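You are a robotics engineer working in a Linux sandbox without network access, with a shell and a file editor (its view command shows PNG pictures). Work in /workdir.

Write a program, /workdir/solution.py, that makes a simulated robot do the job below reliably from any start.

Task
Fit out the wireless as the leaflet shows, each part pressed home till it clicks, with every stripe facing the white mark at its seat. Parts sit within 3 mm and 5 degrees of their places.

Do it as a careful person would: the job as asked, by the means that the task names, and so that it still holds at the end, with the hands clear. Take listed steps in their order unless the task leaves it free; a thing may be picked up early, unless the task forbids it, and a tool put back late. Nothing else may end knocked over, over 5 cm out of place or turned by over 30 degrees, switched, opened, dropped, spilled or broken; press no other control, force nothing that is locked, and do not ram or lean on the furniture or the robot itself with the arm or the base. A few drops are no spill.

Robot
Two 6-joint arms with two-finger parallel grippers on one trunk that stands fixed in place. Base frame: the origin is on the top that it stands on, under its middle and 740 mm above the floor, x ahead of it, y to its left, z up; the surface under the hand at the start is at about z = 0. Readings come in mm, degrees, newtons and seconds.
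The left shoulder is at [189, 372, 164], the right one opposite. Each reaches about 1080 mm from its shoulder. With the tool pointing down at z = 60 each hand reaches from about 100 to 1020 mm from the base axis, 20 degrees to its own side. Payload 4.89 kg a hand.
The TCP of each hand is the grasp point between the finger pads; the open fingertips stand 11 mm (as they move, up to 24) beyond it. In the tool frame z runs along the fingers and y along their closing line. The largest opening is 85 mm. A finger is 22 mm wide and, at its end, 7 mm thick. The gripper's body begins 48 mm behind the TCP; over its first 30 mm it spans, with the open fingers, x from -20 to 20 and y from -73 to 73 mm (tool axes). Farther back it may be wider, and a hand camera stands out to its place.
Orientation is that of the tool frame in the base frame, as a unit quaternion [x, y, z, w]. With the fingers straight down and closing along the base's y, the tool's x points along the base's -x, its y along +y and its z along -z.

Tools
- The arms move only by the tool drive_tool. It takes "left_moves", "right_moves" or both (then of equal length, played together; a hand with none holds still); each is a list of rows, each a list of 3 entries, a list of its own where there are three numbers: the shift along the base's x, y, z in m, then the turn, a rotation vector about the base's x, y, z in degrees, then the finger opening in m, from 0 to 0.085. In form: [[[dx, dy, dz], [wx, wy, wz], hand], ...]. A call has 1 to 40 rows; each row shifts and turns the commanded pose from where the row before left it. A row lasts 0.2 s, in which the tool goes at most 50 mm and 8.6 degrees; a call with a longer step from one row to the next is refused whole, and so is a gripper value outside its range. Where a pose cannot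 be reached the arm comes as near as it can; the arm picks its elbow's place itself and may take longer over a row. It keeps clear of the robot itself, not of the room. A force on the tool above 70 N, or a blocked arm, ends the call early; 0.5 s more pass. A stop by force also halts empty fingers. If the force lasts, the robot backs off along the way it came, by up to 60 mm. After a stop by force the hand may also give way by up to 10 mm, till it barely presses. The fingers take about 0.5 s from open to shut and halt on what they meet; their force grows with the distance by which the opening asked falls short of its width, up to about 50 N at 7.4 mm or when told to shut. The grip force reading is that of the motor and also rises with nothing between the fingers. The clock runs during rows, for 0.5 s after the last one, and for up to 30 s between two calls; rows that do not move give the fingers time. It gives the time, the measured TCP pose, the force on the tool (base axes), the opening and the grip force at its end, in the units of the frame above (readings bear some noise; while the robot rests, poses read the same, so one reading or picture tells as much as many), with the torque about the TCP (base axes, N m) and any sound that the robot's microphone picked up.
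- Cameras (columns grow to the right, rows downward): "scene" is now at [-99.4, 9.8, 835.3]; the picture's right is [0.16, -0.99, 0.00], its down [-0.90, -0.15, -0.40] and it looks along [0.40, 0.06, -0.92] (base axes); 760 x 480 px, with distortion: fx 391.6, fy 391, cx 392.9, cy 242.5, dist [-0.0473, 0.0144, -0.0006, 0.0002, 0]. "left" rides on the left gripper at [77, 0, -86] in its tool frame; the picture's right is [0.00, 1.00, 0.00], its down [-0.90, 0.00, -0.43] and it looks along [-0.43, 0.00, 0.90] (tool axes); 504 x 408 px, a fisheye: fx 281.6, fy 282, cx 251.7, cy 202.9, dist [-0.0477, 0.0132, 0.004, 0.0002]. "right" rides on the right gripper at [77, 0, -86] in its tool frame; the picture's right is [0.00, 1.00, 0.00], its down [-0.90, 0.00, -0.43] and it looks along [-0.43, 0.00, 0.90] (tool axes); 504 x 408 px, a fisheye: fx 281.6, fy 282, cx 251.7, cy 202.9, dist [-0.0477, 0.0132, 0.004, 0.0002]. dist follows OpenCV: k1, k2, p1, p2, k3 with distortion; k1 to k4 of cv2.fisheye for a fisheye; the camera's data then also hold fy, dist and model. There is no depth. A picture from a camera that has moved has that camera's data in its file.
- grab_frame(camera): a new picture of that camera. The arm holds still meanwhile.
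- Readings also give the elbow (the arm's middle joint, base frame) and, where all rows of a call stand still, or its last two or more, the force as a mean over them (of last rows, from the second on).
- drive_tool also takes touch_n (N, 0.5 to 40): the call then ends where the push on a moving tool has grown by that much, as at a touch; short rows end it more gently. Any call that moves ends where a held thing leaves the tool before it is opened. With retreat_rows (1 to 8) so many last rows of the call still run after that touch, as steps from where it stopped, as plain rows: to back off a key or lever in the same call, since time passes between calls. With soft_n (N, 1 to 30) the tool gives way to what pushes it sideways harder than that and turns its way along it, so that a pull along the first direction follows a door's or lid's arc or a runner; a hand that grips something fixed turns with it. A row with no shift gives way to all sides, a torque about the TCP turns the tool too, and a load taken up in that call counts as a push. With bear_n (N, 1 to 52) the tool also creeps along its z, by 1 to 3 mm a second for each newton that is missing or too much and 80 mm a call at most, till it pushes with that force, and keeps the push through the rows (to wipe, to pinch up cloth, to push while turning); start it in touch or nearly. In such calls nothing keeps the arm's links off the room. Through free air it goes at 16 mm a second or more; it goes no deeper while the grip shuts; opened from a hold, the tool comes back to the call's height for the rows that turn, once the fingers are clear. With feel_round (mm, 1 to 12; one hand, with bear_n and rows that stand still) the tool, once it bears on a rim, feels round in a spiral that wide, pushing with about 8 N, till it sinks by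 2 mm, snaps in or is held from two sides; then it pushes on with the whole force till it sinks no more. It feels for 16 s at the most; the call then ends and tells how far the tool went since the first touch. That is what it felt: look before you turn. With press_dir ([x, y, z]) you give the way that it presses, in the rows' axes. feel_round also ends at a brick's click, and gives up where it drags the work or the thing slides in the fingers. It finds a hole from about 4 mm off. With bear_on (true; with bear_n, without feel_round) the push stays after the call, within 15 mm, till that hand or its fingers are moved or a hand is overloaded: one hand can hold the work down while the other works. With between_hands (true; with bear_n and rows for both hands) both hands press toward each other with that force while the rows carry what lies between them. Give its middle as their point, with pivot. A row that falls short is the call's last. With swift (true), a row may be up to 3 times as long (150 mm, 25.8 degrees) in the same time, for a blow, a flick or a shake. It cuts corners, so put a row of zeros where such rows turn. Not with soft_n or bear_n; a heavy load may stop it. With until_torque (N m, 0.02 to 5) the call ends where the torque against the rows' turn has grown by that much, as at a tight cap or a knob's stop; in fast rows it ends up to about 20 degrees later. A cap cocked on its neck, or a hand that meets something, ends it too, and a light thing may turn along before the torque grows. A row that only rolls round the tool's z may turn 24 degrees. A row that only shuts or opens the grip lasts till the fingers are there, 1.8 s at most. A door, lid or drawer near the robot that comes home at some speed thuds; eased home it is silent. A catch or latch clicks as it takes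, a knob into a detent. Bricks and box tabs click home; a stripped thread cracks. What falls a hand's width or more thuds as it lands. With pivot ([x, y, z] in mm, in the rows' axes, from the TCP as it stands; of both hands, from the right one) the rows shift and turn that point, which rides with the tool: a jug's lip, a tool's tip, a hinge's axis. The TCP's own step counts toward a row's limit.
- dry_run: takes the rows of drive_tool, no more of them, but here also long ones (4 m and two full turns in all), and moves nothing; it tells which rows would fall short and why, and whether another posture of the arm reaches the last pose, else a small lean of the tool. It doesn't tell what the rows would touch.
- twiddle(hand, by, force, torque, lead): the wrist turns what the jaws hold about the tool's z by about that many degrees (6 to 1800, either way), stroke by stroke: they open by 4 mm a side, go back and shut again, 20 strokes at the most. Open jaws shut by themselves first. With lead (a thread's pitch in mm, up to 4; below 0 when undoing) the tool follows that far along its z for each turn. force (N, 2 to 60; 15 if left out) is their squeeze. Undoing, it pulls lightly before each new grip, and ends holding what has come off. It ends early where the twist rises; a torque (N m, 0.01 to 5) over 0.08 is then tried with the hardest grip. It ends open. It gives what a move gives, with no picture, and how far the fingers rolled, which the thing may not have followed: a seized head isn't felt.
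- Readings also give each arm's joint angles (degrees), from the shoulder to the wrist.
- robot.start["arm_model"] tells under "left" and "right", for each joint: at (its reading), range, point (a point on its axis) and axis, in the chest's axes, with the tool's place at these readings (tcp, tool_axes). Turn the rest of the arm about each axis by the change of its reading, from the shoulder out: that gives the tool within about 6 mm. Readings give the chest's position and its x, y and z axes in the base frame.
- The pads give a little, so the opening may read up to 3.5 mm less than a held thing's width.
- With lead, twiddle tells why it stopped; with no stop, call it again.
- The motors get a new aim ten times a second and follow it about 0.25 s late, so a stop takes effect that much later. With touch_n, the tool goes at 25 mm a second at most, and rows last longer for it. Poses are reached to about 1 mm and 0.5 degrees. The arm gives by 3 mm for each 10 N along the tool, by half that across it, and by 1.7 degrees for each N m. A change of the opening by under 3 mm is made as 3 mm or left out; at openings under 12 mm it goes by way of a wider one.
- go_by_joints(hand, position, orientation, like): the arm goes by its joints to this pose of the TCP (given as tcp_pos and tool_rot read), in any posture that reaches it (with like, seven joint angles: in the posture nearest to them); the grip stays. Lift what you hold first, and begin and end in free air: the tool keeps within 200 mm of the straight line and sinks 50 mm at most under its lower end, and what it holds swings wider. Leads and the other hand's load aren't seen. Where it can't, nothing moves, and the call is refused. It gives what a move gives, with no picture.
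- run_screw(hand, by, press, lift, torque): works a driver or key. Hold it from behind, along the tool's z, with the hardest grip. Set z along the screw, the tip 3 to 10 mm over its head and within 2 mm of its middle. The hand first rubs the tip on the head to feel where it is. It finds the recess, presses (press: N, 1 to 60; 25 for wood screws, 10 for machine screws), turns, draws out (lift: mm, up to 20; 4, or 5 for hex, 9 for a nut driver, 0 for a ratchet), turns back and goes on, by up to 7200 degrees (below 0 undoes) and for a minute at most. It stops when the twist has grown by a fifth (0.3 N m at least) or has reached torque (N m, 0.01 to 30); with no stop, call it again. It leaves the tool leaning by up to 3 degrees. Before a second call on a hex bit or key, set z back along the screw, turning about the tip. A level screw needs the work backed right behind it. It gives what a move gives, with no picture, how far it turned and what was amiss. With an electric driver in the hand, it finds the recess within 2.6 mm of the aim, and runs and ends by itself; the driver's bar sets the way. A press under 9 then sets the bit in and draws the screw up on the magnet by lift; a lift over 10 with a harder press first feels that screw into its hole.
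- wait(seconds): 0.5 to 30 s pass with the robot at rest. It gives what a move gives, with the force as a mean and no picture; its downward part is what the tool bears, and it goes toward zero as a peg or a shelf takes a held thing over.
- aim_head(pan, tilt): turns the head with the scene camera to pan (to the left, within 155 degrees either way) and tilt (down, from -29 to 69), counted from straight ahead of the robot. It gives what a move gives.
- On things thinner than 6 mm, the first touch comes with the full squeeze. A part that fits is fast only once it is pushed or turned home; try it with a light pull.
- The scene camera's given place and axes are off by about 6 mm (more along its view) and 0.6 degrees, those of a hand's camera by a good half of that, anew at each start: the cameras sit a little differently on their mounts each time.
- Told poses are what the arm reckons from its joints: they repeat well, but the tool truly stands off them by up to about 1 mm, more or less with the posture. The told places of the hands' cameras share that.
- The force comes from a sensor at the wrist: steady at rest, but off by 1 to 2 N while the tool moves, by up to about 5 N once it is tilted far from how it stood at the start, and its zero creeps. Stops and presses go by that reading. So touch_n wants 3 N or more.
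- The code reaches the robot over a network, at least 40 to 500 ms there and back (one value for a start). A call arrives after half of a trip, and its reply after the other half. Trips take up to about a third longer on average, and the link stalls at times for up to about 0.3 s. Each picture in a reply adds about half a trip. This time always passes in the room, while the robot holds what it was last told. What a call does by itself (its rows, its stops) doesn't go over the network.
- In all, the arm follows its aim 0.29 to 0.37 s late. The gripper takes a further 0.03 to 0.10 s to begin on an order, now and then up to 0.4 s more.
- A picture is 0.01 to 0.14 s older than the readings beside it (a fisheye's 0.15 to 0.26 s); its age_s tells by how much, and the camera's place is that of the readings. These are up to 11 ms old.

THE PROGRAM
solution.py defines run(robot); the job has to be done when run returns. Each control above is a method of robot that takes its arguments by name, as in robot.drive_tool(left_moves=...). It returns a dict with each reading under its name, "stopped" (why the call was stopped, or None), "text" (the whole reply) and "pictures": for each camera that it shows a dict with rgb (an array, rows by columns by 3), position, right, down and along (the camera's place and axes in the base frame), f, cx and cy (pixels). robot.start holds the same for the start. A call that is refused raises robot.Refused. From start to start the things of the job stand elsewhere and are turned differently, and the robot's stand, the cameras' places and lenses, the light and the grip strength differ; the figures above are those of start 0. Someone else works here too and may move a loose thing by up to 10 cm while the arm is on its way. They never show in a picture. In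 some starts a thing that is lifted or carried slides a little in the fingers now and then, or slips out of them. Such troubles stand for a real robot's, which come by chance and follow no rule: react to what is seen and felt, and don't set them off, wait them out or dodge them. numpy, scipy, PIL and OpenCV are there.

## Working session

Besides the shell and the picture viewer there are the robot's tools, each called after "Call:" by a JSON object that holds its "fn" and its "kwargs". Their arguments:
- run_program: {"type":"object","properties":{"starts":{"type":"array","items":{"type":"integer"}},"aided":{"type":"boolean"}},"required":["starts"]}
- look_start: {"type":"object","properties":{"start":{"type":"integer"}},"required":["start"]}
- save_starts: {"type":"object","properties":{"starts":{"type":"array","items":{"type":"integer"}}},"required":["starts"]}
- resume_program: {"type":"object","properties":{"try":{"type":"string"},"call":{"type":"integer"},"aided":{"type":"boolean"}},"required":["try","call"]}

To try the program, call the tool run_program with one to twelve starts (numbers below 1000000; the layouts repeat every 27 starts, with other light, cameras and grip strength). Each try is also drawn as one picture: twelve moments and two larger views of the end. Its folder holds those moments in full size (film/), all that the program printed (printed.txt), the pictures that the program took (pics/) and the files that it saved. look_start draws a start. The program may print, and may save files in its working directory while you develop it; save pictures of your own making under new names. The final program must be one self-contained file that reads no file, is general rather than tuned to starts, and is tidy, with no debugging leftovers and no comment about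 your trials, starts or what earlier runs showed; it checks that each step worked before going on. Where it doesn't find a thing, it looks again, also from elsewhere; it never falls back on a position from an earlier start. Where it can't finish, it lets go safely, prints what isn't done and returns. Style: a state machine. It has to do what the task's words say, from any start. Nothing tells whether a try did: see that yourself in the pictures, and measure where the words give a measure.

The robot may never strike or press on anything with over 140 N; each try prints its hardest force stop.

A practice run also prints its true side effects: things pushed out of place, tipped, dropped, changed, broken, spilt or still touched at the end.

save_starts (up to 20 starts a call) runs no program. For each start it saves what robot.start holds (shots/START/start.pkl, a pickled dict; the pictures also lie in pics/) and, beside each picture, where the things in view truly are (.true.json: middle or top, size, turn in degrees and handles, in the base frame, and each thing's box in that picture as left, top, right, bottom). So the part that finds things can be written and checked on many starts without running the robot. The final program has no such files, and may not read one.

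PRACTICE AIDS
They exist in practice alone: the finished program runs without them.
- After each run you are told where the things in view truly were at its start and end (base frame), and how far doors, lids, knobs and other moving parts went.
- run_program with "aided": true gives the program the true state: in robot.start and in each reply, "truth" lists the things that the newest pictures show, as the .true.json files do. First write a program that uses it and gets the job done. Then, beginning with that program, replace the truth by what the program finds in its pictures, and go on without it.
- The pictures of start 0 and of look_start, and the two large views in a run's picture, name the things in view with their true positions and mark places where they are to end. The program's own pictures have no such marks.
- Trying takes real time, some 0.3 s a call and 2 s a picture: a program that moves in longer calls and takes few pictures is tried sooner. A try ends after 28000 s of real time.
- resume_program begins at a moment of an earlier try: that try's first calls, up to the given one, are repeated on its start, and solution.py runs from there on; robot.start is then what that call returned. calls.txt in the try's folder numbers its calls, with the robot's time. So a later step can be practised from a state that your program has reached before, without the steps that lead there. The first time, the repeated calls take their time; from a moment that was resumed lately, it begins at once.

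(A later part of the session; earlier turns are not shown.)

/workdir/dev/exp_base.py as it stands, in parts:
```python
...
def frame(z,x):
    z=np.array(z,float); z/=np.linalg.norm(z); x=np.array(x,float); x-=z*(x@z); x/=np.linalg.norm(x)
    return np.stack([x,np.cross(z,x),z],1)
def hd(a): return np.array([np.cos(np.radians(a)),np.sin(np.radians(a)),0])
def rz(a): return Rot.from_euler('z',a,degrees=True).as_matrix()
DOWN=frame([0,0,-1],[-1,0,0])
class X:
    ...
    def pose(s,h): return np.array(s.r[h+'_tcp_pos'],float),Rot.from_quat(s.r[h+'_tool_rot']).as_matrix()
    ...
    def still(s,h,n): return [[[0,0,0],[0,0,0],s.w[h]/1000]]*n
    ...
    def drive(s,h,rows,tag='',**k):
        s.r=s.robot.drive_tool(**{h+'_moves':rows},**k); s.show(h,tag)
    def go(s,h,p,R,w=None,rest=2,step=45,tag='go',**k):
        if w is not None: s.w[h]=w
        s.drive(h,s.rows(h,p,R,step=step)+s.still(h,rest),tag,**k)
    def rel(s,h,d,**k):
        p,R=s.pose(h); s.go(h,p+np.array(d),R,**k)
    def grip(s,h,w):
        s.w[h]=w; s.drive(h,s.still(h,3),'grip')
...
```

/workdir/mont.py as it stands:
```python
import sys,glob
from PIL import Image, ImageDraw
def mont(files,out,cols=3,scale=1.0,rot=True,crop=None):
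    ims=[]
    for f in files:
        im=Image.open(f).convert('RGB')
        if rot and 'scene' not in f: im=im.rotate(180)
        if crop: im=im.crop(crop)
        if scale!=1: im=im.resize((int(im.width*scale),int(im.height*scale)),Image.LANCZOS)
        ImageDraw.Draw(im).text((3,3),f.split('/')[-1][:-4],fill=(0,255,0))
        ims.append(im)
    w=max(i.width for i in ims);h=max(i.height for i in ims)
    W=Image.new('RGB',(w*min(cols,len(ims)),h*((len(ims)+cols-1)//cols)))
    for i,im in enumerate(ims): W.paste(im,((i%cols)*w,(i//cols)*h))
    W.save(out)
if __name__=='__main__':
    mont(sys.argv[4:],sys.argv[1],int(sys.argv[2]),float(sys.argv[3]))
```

```bash
cd /workdir; head -36 runs/005_start9/printed.txt | cut -c1-260; F=($(ls runs/005_start9/pics/*.png | tail -n +4)); echo ${#F[@]}; python3 mont.py v/a.png 4 0.9 ${F[@]:0:9} ${F[@]:10:3} ${F[@]:13:8}
```

```text
go t=2.1 right p=[350.1, -349.9, 320.0] F=[0.0, 0.1, 0.0] T=[-0.02, -0.01, 0.01] w=85.3 g=0.0 stop=None {}
go t=6.1 left p=[439.2, 411.0, 259.7] F=[-0.3, 0.1, -0.8] T=[-0.01, -0.07, -0.01] w=50.5 g=0.1 stop=None {}
go t=7.9 left p=[439.4, 411.1, 80.2] F=[-0.6, 0.4, 0.0] T=[-0.05, -0.08, -0.01] w=50.5 g=0.1 stop=None {}
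   truth gold valve [427.0, 390.0, 15.0] -33.0 91
go t=9.5 left p=[439.3, 411.2, 27.2] F=[0.3, -0.2, 0.2] T=[0.02, 0.05, 0.01] w=50.5 g=0.0 stop=None {}
   truth gold valve [427.0, 390.0, 15.0] -33.0 91
grip t=11.6 left p=[439.2, 411.2, 27.3] F=[0.9, -0.2, -0.4] T=[0.04, 0.1, 0.0] w=30.4 g=53.6 stop=None {}
   truth gold valve [427.0, 389.0, 15.0] -34.0 90
go t=13.8 left p=[439.1, 411.2, 249.6] F=[-1.1, 0.1, -0.5] T=[-0.02, -0.17, -0.02] w=30.4 g=53.3 stop=None {}
   truth gold valve [427.0, 389.0, 238.0] -33.0 90
go t=16.9 left p=[329.7, 8.7, 288.7] F=[-0.1, 1.6, -0.3] T=[-0.17, -0.04, -0.06] w=30.4 g=53.2 stop=None {}
   truth gold valve [330.0, -18.0, 298.0] 76.0 45
go t=19.2 right p=[329.4, -92.2, 372.0] F=[-2.4, -0.8, 0.7] T=[-0.05, -0.19, -0.21] w=49.9 g=0.1 stop=None {}
   truth gold valve [330.0, -18.0, 298.0] 76.0 45
   truth gold valve [330.0, -18.0, 298.0] 76.0 45
60 every row is in reach
45 every row is in reach
38 every row is in reach
34 every row is in reach
30 every row is in reach
go t=21.2 right p=[330.3, -38.1, 318.0] F=[-2.0, -1.0, 1.9] T=[-0.16, -0.14, -0.17] w=49.9 g=0.0 stop=None {}
   truth gold valve [330.0, -18.0, 298.0] 76.0 45
   truth gold valve [330.0, -18.0, 298.0] 76.0 45
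grip t=23.0 right p=[330.2, -38.1, 318.2] F=[-2.0, -0.8, 2.6] T=[-0.2, -0.11, -0.39] w=29.6 g=53.5 stop=None {}
 t=23.0 left p=[329.8, 8.7, 288.5] F=[0.1, 1.7, -0.2] T=[-0.08, -0.06, 0.15] w=30.4 g=53.5 stop=None {}
   truth gold valve [330.0, -18.0, 298.0] 76.0 45
grip t=24.5 left p=[329.7, 8.7, 288.5] F=[-0.1, 1.8, -0.3] T=[-0.21, -0.04, -0.05] w=60.0 g=0.1 stop=None {}
 t=24.5 right p=[330.2, -38.0, 318.0] F=[-2.1, -1.3, 2.2] T=[-0.17, -0.17, -0.17] w=29.6 g=53.9 stop=None {}
   truth gold valve [330.0, -18.0, 298.0] 76.0 45
   truth gold valve [330.0, -18.0, 298.0] 76.0 45
go t=26.1 left p=[330.3, 35.0, 343.8] F=[-0.8, 1.5, 0.3] T=[-0.12, -0.12, 0.02] w=84.7 g=0.1 stop=None {}
go t=27.6 right p=[330.3, -38.0, 317.9] F=[-2.2, -1.4, 2.1] T=[-0.14, -0.17, -0.19] w=29.6 g=54.1 stop=None {}
   truth gold valve [330.0, -18.0, 298.0] 76.0 45
   truth gold valve [330.0, -18.0, 298.0] 76.0 45
go t=30.6 right p=[330.3, -38.0, 318.5] F=[-1.6, -0.4, 0.9] T=[-0.11, -0.12, -0.14] w=29.6 g=53.5 stop=None {}
   truth gold valve [331.0, -18.0, 299.0] 15.0 44
29
```

View /workdir/v/a.png

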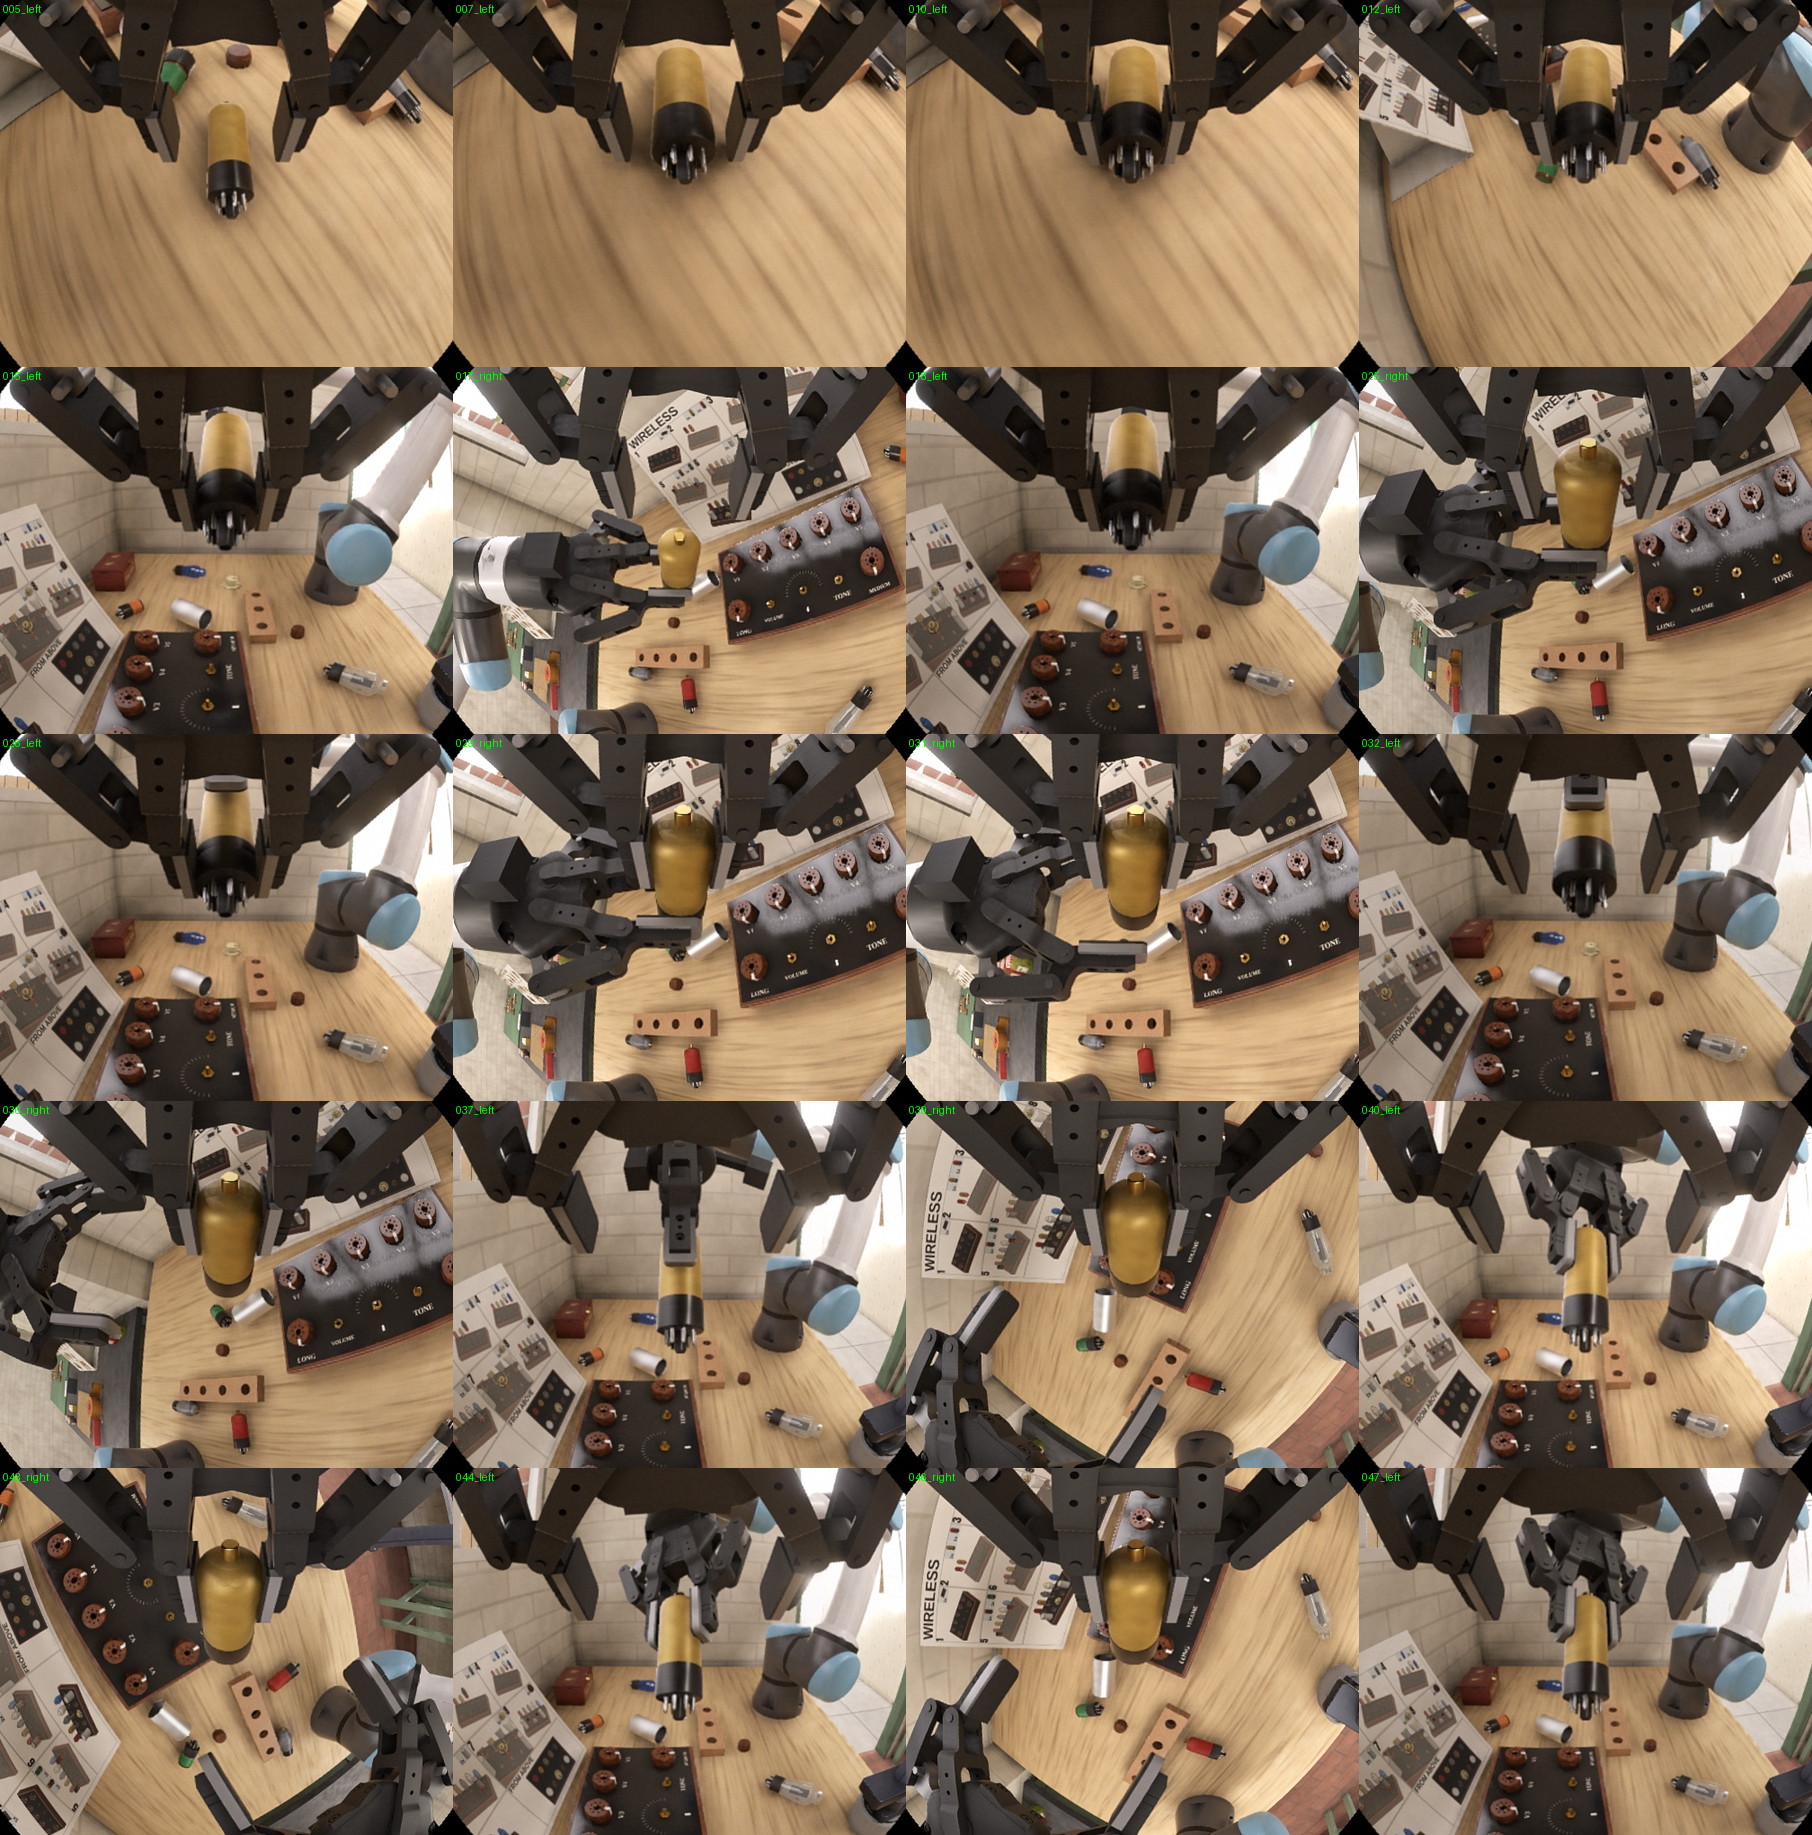

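View /workdir/runs/005_start9/film.png

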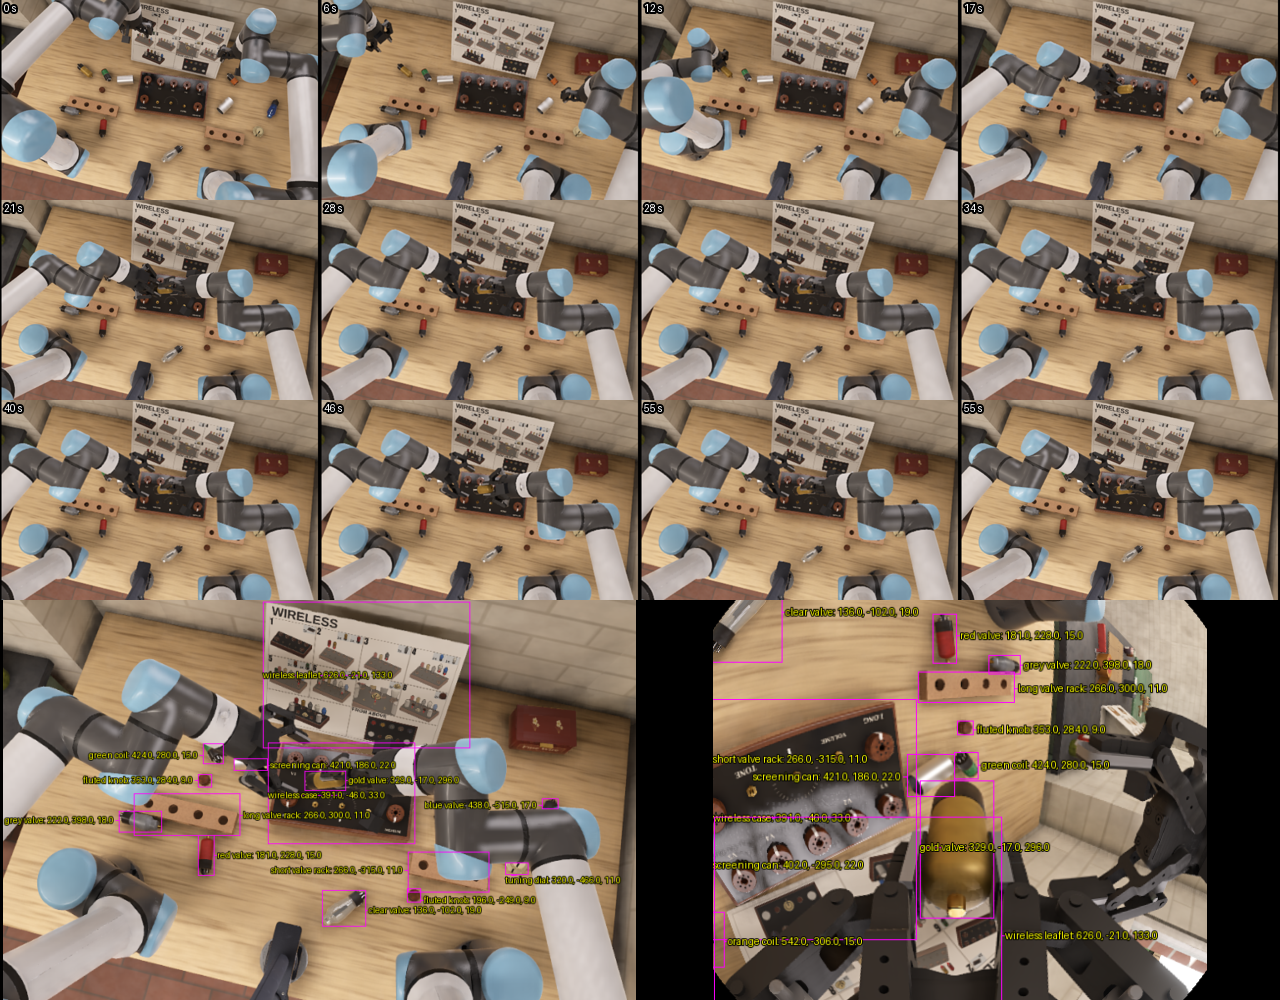

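```bash
cd /workdir; tail -5 runs/005_start9/calls.txt; python3 - <<'E'
import sys,glob; sys.path.insert(0,'.')
from mont import mont
F=sorted(glob.glob('runs/005_start9/pics/*.png'))[-8:]
mont(F,'v/a.png',4,2.4,crop=(172,70,332,300))
E
```

```text
51 46.4 s grab_frame
52 49.1 s drive_tool
53 49.2 s grab_frame
54 49.3 s grab_frame
55 55.0 s drive_tool
```

View /workdir/v/a.png

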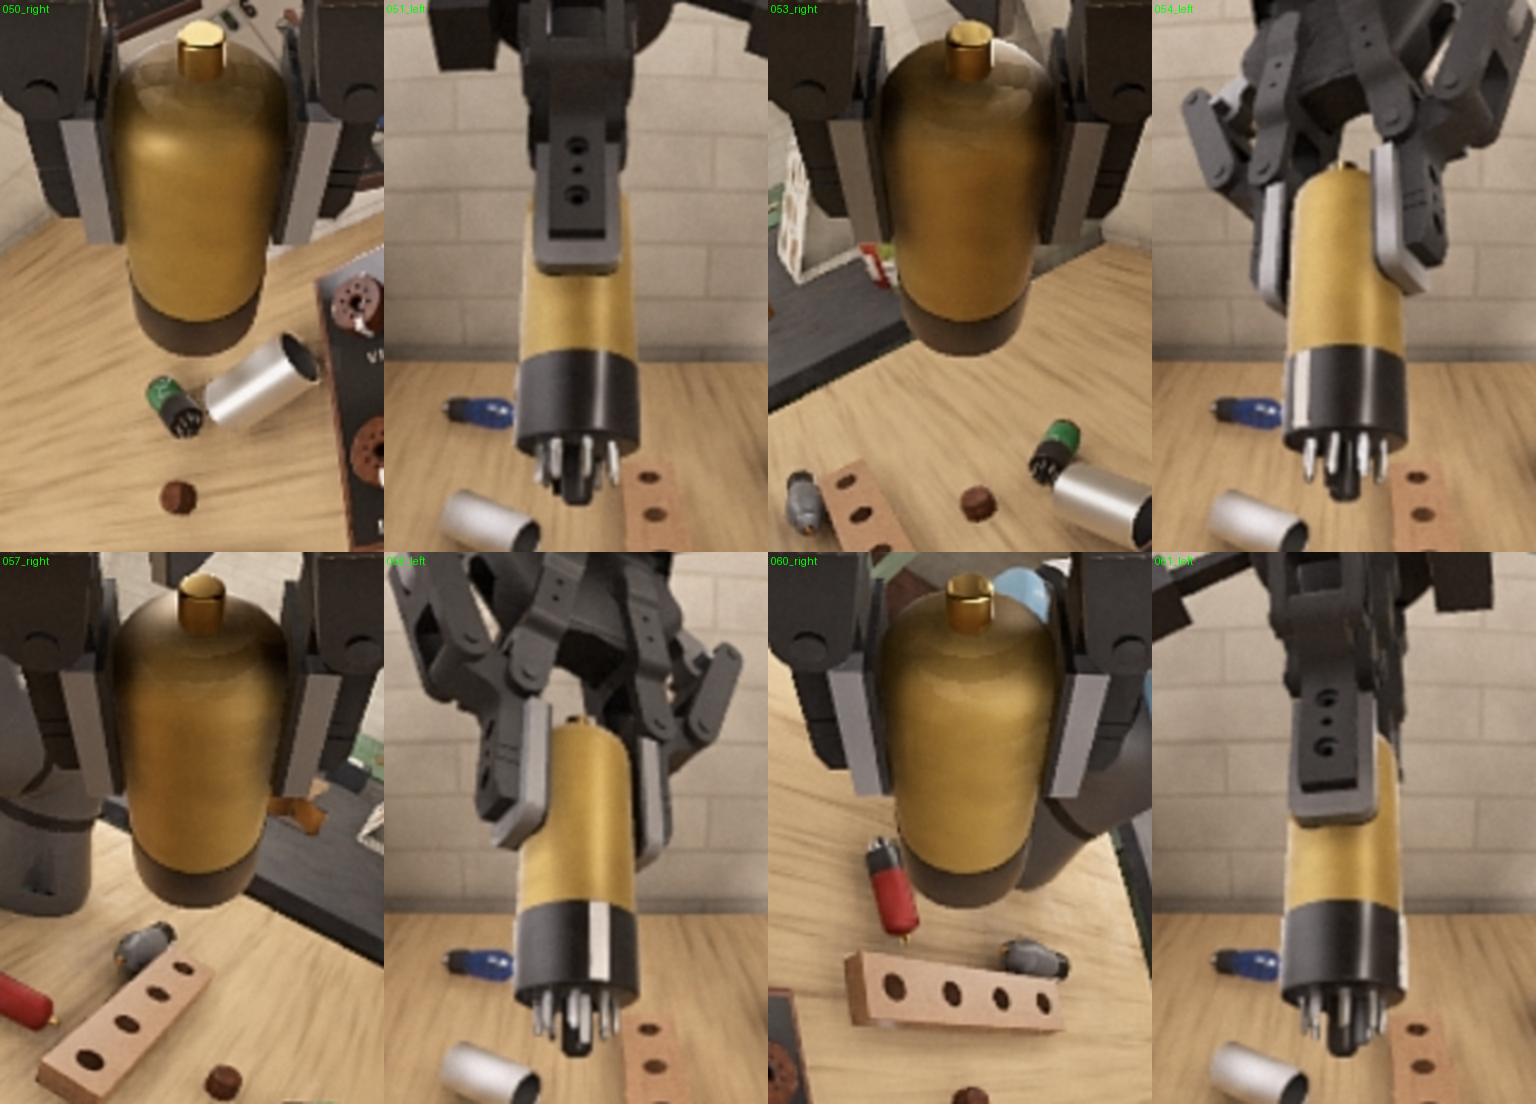

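```bash
cd /workdir; cat dev/exp_base.py > solution.py; cat >> solution.py <<'E'
def run(robot):
    x=X(robot); x.w['right']=0
    def truth():
        r=robot.grab_frame(camera='right')
        t=[t for t in r['truth'] if 'gold' in t['name']][0]; print('  truth',t['centre'],t['yaw'],t['tilt']); return t
    x.go('left',[400,350,300],DOWN)
    S=np.array([436.7,17.3,0])
    x.go('right',[400,0,260],rz(90)@DOWN)
    x.go('right',S+[0,0,170],rz(194)@DOWN,rest=3)
    t=truth(); p,R=x.pose('right'); print(x.r['right_joint angles'])
    yaw=194+(-86-t['yaw']); off=np.array(t['centre'])-p; print(yaw,off)
    x.go('right',S+[0,0,170],rz(yaw)@DOWN,rest=3); t=truth(); p,R=x.pose('right'); off=np.array(t['centre'])-p; print(off)
    seat=S+[0,0,97.5]-off
    for dx,dy,da in [(6,0,0),(3,0,25),(2,0,25),(0,0,25),(0,0,12),(3,0,0),(2,0,0),(0,0,6),(0,0,0)]:
        print('==',dx,dy,da)
        x.go('right',seat+[dx,dy,19],rz(yaw+da)@DOWN,tag='pre')
        x.drive('right',[[[0,0,-.002],[0,0,0],0]]*11,tag='touch',touch_n=6); print('   gap',round(x.pose('right')[0][2]-seat[2],1)); truth()
        if x.pose('right')[0][2]-seat[2]<3: break
        x.rel('right',[0,0,15],tag='up')
    print(x.r['text'])
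    for i in range(8):
        x.drive('right',[[[0,0,-.001],[0,0,0],0]]*3,tag='push'); print('   gap',round(x.pose('right')[0][2]-seat[2],1))
        if abs(x.r['right_wrist_force'][2])>45: break
    truth()
    x.drive('right',x.still('right',3),tag='still')
E
```

```text
(no output)
```

Call:
{"fn": "resume_program", "kwargs": {"try": "005_start9", "call": 55, "aided": true}}

```text
start 9: the program ran to its end; ended at 83 s after 19 calls; force stops 0; side effects: none; picture: runs/006_start9/film.png
truly, at the start (base frame, mm): wireless case middle [391.0, -46.0, 33.0], turned -86.0 degrees; red valve middle [181.0, 228.0, 15.0], turned 94.0 degrees; gold valve middle [427.0, 390.0, 15.0], turned -33.0 degrees; grey valve middle [222.0, 398.0, 18.0], turned 156.0 degrees; clear valve middle [136.0, -102.0, 19.0], turned -105.0 degrees; blue valve middle [438.0, -515.0, 17.0], turned -87.0 degrees; green coil middle [424.0, 280.0, 15.0], turned 116.0 degrees; screening can middle [421.0, 186.0, 22.0], turned -73.0 degrees; orange coil middle [542.0, -306.0, 15.0], turned -55.0 degrees; screening can middle [402.0, -295.0, 22.0], turned 146.0 degrees; fluted knob middle [353.0, 284.0, 9.0], turned -64.0 degrees; fluted knob middle [196.0, -249.0, 9.0], turned 155.0 degrees; tuning dial middle [320.0, -466.0, 11.0], turned -110.0 degrees; wireless leaflet middle [626.0, -21.0, 133.0], turned -91.0 degrees; coffer lid middle [645.0, -475.0, 59.0], turned to -0.0 degrees (shut 0.0, open 100.0); short valve rack middle [266.0, -315.0, 11.0], turned -90.0 degrees
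truly, at the end (base frame, mm): wireless case middle [391.0, -46.0, 33.0], turned -86.0 degrees; red valve middle [181.0, 228.0, 15.0], turned 94.0 degrees; gold valve middle [399.0, -4.0, 65.0], turned -104.0 degrees; grey valve middle [222.0, 398.0, 18.0], turned 156.0 degrees; clear valve middle [136.0, -102.0, 19.0], turned -105.0 degrees; blue valve middle [438.0, -515.0, 17.0], turned -87.0 degrees; green coil middle [424.0, 280.0, 15.0], turned 116.0 degrees; screening can middle [421.0, 186.0, 22.0], turned -73.0 degrees; orange coil middle [542.0, -306.0, 15.0], turned -55.0 degrees; screening can middle [402.0, -295.0, 22.0], turned 146.0 degrees; fluted knob middle [353.0, 284.0, 9.0], turned -64.0 degrees; fluted knob middle [196.0, -249.0, 9.0], turned 155.0 degrees; tuning dial middle [320.0, -466.0, 11.0], turned -110.0 degrees; wireless leaflet middle [626.0, -21.0, 133.0], turned -91.0 degrees; long valve rack middle [266.0, 300.0, 11.0], turned -90.0 degrees; short valve rack middle [266.0, -315.0, 11.0], turned -90.0 degrees
truly, parts that move: coffer lid turns from 0 (shut) to 100 (open) degrees: -0 at the start, -0 to -0 on the way, -0 at the end
, 89.9, -158.2]
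212.0 [ -38.   -22.2 -104.8]
go t=68.0 right p=[435.7, 18.0, 170.7] F=[-0.1, -0.6, 0.3] T=[0.09, -0.02, -0.01] w=0.0 g=40.4 stop=None {}
  truth [399.0, -4.0, 65.0] -104.0 91
[ -36.7  -22.  -105.7]
== 6 0 0
pre t=68.9 right p=[450.3, 26.7, 187.6] F=[0.0, -0.4, 0.1] T=[0.06, -0.02, -0.02] w=0.0 g=40.4 stop=None {'right hand out of reach, approached as far as the arm can': 'row 1 (row 1: joint 6 at its end (1 is at the shoulder); short by 12.0 mm and 1.0 degrees)'}
touch t=71.7 right p=[450.4, 26.8, 166.3] F=[0.6, -0.3, 0.5] T=[0.04, 0.08, 0.0] w=0.0 g=39.6 stop=None {}
   gap -36.9
  truth [399.0, -4.0, 65.0] -104.0 91
time: 71.7
left_tcp_pos: [399.8, 350.0, 299.8]
left_tool_rot: [0.004, 1.0, -0.001, 0.0]
left_wrist_force: [0.6, 0.3, -1.0]
left_torque: [-0.04, 0.09, 0.0]
left_width: 84.7
left_grasp_force: 0.1
left_joint angles: [-11.1, -23.8, 0.0, 115.4, 91.5, 89.9, -11.5]
left_elbow: [-107.0, 379.9, 552.9]
right_tcp_pos: [450.4, 26.8, 166.3]
right_tool_rot: [0.963, 0.27, 0.0, 0.004]
right_wrist_force: [0.6, -0.3, 0.5]
right_torque: [0.04, 0.08, 0.0]
right_width: 0.0
right_grasp_force: 39.6
right_joint angles: [36.0, 16.7, 0.0, 97.8, 114.4, 90.5, -175.4]
right_elbow: [155.0, -343.0, 571.0]
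right joints allow a turn about the tool's z of: [350.0, 0.0]
chest position: [-0.0, -0.0, 164.1]
chest axes: [[1.0, 0.0, 0.0], [0.0, 1.0, 0.0], [0.0, 0.0, 1.0]]
push t=73.1 right p=[450.3, 26.9, 163.0] F=[-0.2, -0.3, 0.5] T=[0.04, -0.03, -0.01] w=0.0 g=39.6 stop=None {}
   gap -40.2
push t=74.3 right p=[450.1, 26.8, 159.6] F=[0.1, -0.3, 0.2] T=[0.04, 0.01, 0.01] w=0.0 g=39.9 stop=None {}
   gap -43.6
push t=75.6 right p=[450.3, 27.0, 156.3] F=[0.2, -0.7, 0.6] T=[0.11, 0.02, 0.01] w=0.0 g=39.2 stop=None {}
   gap -46.9
push t=76.8 right p=[450.3, 26.9, 154.2] F=[0.4, -0.9, 0.2] T=[0.13, 0.05, -0.01] w=0.0 g=39.6 stop=None {}
   gap -49.0
push t=78.0 right p=[450.5, 26.8, 150.8] F=[0.0, -0.3, 0.2] T=[0.05, 0.0, -0.01] w=0.0 g=39.3 stop=None {}
   gap -52.4
push t=79.3 right p=[450.3, 26.5, 147.4] F=[-0.4, -0.3, 0.0] T=[0.05, -0.07, -0.01] w=0.0 g=40.3 stop=None {}
   gap -55.8
push t=80.5 right p=[450.2, 26.7, 144.1] F=[0.0, -0.5, -0.1] T=[0.07, 0.0, 0.01] w=0.0 g=39.8 stop=None {}
   gap -59.1
push t=81.8 right p=[450.4, 26.6, 142.1] F=[0.6, -0.7, 0.2] T=[0.09, 0.08, 0.01] w=0.0 g=39.5 stop=None {}
   gap -61.1
  truth [399.0, -4.0, 65.0] -104.0 91
still t=83.1 right p=[450.4, 26.6, 142.2] F=[0.2, -0.7, -0.1] T=[0.09, 0.03, 0.01] w=0.0 g=39.7 stop=None {}
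```

```bash
cd /workdir; head -8 runs/006_start9/printed.txt | cut -c1-400; F=($(ls runs/006_start9/pics/*right.png)); python3 mont.py v/a.png 2 1.2 ${F[@]: -4:2}
```

```text
go t=58.7 left p=[399.9, 350.0, 299.8] F=[0.8, 0.5, -1.2] T=[-0.08, 0.12, -0.01] w=84.7 g=0.1 stop=None {}
go t=61.6 right p=[389.4, -6.0, 269.3] F=[-0.7, -0.5, 0.0] T=[0.06, -0.09, -0.01] w=0.0 g=39.9 stop=stopped in row 12 (right hand): the held thing left the tool; the commanded pose is now the measured one {'heard': 'thud', 'stopped in row 12 (right hand)': 'the held thing left the tool; the commanded pose is now the measured one'}
go t=65.8 right p=[437.0, 18.2, 169.8] F=[-0.4, -0.6, 0.1] T=[0.09, -0.07, 0.0] w=0.0 g=40.4 stop=None {}
  truth [399.0, -4.0, 65.0] -104.0 91
[35.8, 14.5, 0.0, 100.0, 114.3, 89.9, -158.2]
212.0 [ -38.   -22.2 -104.8]
go t=68.0 right p=[435.7, 18.0, 170.7] F=[-0.1, -0.6, 0.3] T=[0.09, -0.02, -0.01] w=0.0 g=40.4 stop=None {}
  truth [399.0, -4.0, 65.0] -104.0 91
```

View /workdir/v/a.png

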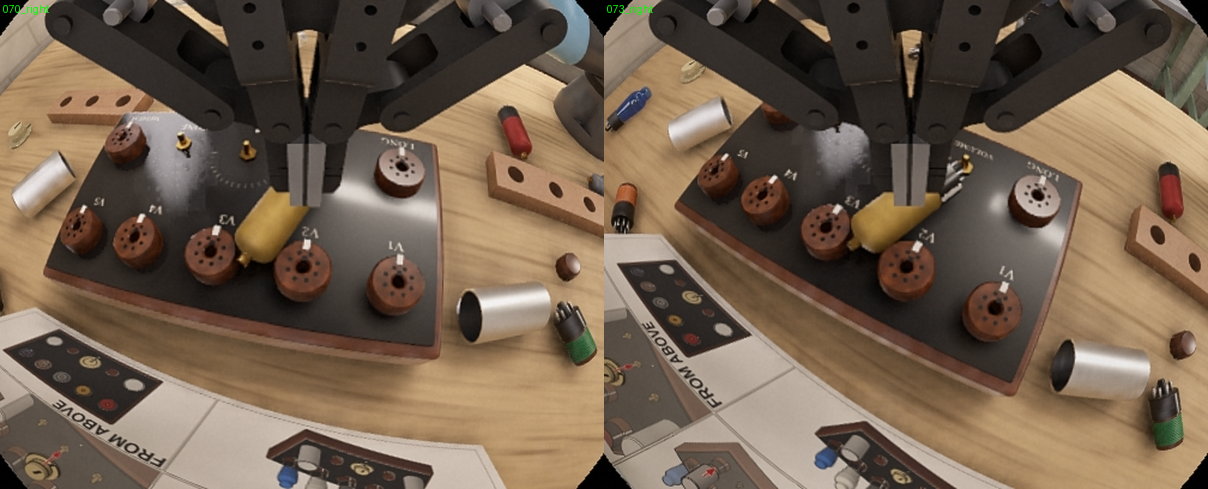

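```bash
cd /workdir; cat dev/exp_base.py > solution.py; cat >> solution.py <<'E'
def run(robot):
    x=X(robot); a=hd(-120); c=np.array([427,390,15.5]); g=c-24.5*a
    def truth():
        r=robot.grab_frame(camera='right')
        t=[t for t in r['truth'] if 'gold' in t['name']][0]; print('  truth',t['centre'],t['yaw'],t['tilt']); return t
    R=frame([0,0,-1],-a)
    x.go('right',[350,-350,320],DOWN)
    x.go('left',[g[0],g[1],260],R,w=50)
    x.go('left',[g[0],g[1],27],R)
    x.grip('left',0)
    x.go('left',[g[0],g[1],200],R)
    H=np.array([330,0,220.]); a=np.array([0,-.7071,.7071]); RA=frame([0,-.7071,-.7071],-a)
    x.go('left',H-RA[:,2]*11.5,RA)
    RB=frame(-a,[-1,0,0])@rz(-150)
    x.go('right',H+a*130,frame(-a,[-1,0,0])@rz(-75),w=50)
    x.go('right',H+a*130,RB,w=50)
    x.go('right',H+a*54,RB)
    x.grip('right',0)
    x.grip('left',60)
    x.go('left',H-RA[:,2]*170+a*20,RA,w=85)
    x.go('left',[400,350,300],DOWN)
    S=np.array([436.7,17.3,0]); y0=62
    x.go('right',S+[0,0,170],rz(y0)@DOWN,rest=3)
    t=truth(); p,R=x.pose('right'); print(x.r['right_joint angles'])
    yaw=y0+(-86-t['yaw']); off=np.array(t['centre'])-p; print(yaw,off)
    x.go('right',S+[0,0,170],rz(yaw)@DOWN,rest=3); t=truth(); p,R=x.pose('right'); off=np.array(t['centre'])-p; print(off)
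    seat=S+[0,0,97.5]-off
    for dx,dy,da in [(6,0,0),(3,0,25),(2,0,25),(0,0,25),(0,0,12),(3,0,0),(2,0,0),(0,0,6),(0,0,0)]:
        print('==',dx,dy,da)
        x.go('right',seat+[dx,dy,19],rz(yaw+da)@DOWN,tag='pre')
        x.drive('right',[[[0,0,-.002],[0,0,0],0]]*11,tag='touch',touch_n=6); print('   gap',round(x.pose('right')[0][2]-seat[2],1)); truth()
        if x.pose('right')[0][2]-seat[2]<3: break
        x.rel('right',[0,0,15],tag='up')
    for i in range(8):
        x.drive('right',[[[0,0,-.001],[0,0,0],0]]*3,tag='push'); print('   gap',round(x.pose('right')[0][2]-seat[2],1))
        if abs(x.r['right_wrist_force'][2])>45: break
    truth()
    x.drive('right',x.still('right',3),tag='still')
E
```

```text
(no output)
```

Call:
{"fn": "run_program", "kwargs": {"starts": [36], "aided": true}}

```text
start 36: the program ran to its end; ended at 95 s after 63 calls; force stops 0; side effects: valve gold is still touched; picture: runs/007_start36/film.png
truly, at the start (base frame, mm): wireless case middle [391.0, -46.0, 33.0], turned -86.0 degrees; red valve middle [181.0, 228.0, 15.0], turned 94.0 degrees; gold valve middle [427.0, 390.0, 15.0], turned -33.0 degrees; grey valve middle [222.0, 398.0, 18.0], turned 156.0 degrees; clear valve middle [136.0, -102.0, 19.0], turned -105.0 degrees; blue valve middle [438.0, -515.0, 17.0], turned -87.0 degrees; green coil middle [424.0, 280.0, 15.0], turned 116.0 degrees; screening can middle [421.0, 186.0, 22.0], turned -73.0 degrees; orange coil middle [542.0, -306.0, 15.0], turned -55.0 degrees; screening can middle [402.0, -295.0, 22.0], turned 146.0 degrees; fluted knob middle [353.0, 284.0, 9.0], turned -64.0 degrees; fluted knob middle [196.0, -249.0, 9.0], turned 155.0 degrees; tuning dial middle [320.0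, -466.0, 11.0], turned -110.0 degrees; wireless leaflet middle [626.0, -21.0, 133.0], turned -91.0 degrees; coffer lid middle [645.0, -475.0, 59.0], turned to -0.0 degrees (shut 0.0, open 100.0); short valve rack middle [266.0, -315.0, 11.0], turned -90.0 degrees
truly, at the end (base frame, mm): wireless case middle [391.0, -46.0, 33.0], turned -86.0 degrees; red valve middle [181.0, 228.0, 15.0], turned 94.0 degrees; gold valve middle [437.0, 18.0, 102.0], turned -86.0 degrees; grey valve middle [222.0, 398.0, 18.0], turned 156.0 degrees; clear valve middle [136.0, -102.0, 19.0], turned -105.0 degrees; blue valve middle [438.0, -515.0, 17.0], turned -87.0 degrees; green coil middle [424.0, 280.0, 15.0], turned 116.0 degrees; screening can middle [421.0, 186.0, 22.0], turned -73.0 degrees; orange coil middle [542.0, -306.0, 15.0], turned -55.0 degrees; screening can middle [402.0, -295.0, 22.0], turned 146.0 degrees; fluted knob middle [353.0, 284.0, 9.0], turned -64.0 degrees; fluted knob middle [196.0, -249.0, 9.0], turned 155.0 degrees; tuning dial middle [320.0, -466.0, 11.0], turned -110.0 degrees; wireless leaflet middle [626.0, -21.0, 133.0], turned -91.0 degrees; long valve rack middle [266.0, 300.0, 11.0], turned -90.0 degrees; short valve rack middle [266.0, -315.0, 11.0], turned -90.0 degrees
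truly, parts that move: coffer lid turns from 0 (shut) to 100 (open) degrees: -0 at the start, -0 to -0 on the way, -0 at the end
6 right p=[436.8, 17.7, 147.6] F=[0.3, 0.2, 0.0] T=[-0.03, 0.04, 0.0] w=29.7 g=63.6 stop=None {}
touch t=76.2 right p=[436.9, 18.2, 133.1] F=[0.1, 0.6, 1.3] T=[-0.03, -0.04, 0.01] w=29.7 g=64.0 stop=stopped in row 10 (right hand): the force on the tool changed by as much as was asked; the commanded pose now lies on the row's line, as far along as the tool got {'stopped in row 10 (right hand)': "the force on the tool changed by as much as was asked; the commanded pose now lies on the row's line, as far along as the tool got"}
   gap 4.2
  truth [438.0, 18.0, 102.0] -80.0 0
up t=77.6 right p=[437.1, 18.2, 147.6] F=[-0.3, -0.1, 0.0] T=[-0.01, -0.05, -0.02] w=29.7 g=63.9 stop=None {}
== 0 0 0
pre t=78.9 right p=[436.1, 17.9, 148.6] F=[-0.1, -0.1, -0.2] T=[0.0, -0.02, 0.0] w=29.7 g=63.4 stop=None {}
touch t=81.6 right p=[436.7, 18.0, 132.7] F=[0.3, 1.2, 1.7] T=[-0.04, -0.13, 0.02] w=29.7 g=63.8 stop=stopped in row 11 (right hand): the force on the tool changed by as much as was asked; the commanded pose now lies on the row's line, as far along as the tool got {'stopped in row 11 (right hand)': "the force on the tool changed by as much as was asked; the commanded pose now lies on the row's line, as far along as the tool got"}
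   gap 3.8
  truth [437.0, 18.0, 102.0] -86.0 1
up t=83.0 right p=[435.8, 17.8, 147.9] F=[0.0, 0.0, -0.1] T=[0.01, 0.01, 0.0] w=29.7 g=63.1 stop=None {}
push t=84.3 right p=[435.9, 17.9, 144.2] F=[-0.2, -0.5, 0.1] T=[0.07, -0.01, 0.01] w=29.7 g=63.6 stop=None {}
   gap 15.3
push t=85.6 right p=[436.2, 17.8, 142.8] F=[1.0, 0.9, 1.9] T=[0.07, -0.04, 0.0] w=29.7 g=63.9 stop=None {}
   gap 13.9
push t=86.9 right p=[436.6, 18.1, 138.7] F=[0.3, 1.0, 1.0] T=[0.07, -0.17, 0.01] w=29.7 g=63.3 stop=None {}
   gap 9.8
push t=88.2 right p=[436.5, 17.9, 136.3] F=[1.4, 2.9, 1.1] T=[0.16, -0.17, 0.02] w=29.7 g=63.4 stop=None {}
   gap 7.4
push t=89.5 right p=[436.4, 17.7, 132.9] F=[3.9, 2.5, 0.8] T=[0.09, -0.21, 0.03] w=29.7 g=63.5 stop=None {}
   gap 4.0
push t=90.8 right p=[436.6, 17.9, 132.7] F=[2.3, 1.9, 7.4] T=[-0.04, -0.12, 0.03] w=29.7 g=63.4 stop=None {}
   gap 3.8
push t=92.2 right p=[436.6, 18.0, 132.6] F=[1.5, 1.0, 14.3] T=[-0.09, -0.03, 0.03] w=29.7 g=63.6 stop=None {}
   gap 3.7
push t=93.5 right p=[436.8, 17.8, 132.5] F=[-0.9, 0.9, 21.2] T=[0.03, 0.01, 0.03] w=29.7 g=64.1 stop=None {}
   gap 3.6
  truth [437.0, 18.0, 102.0] -86.0 1
still t=94.9 right p=[436.8, 18.1, 132.5] F=[-0.3, 0.2, 21.0] T=[-0.12, 0.02, 0.03] w=29.7 g=63.2 stop=None {}
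```

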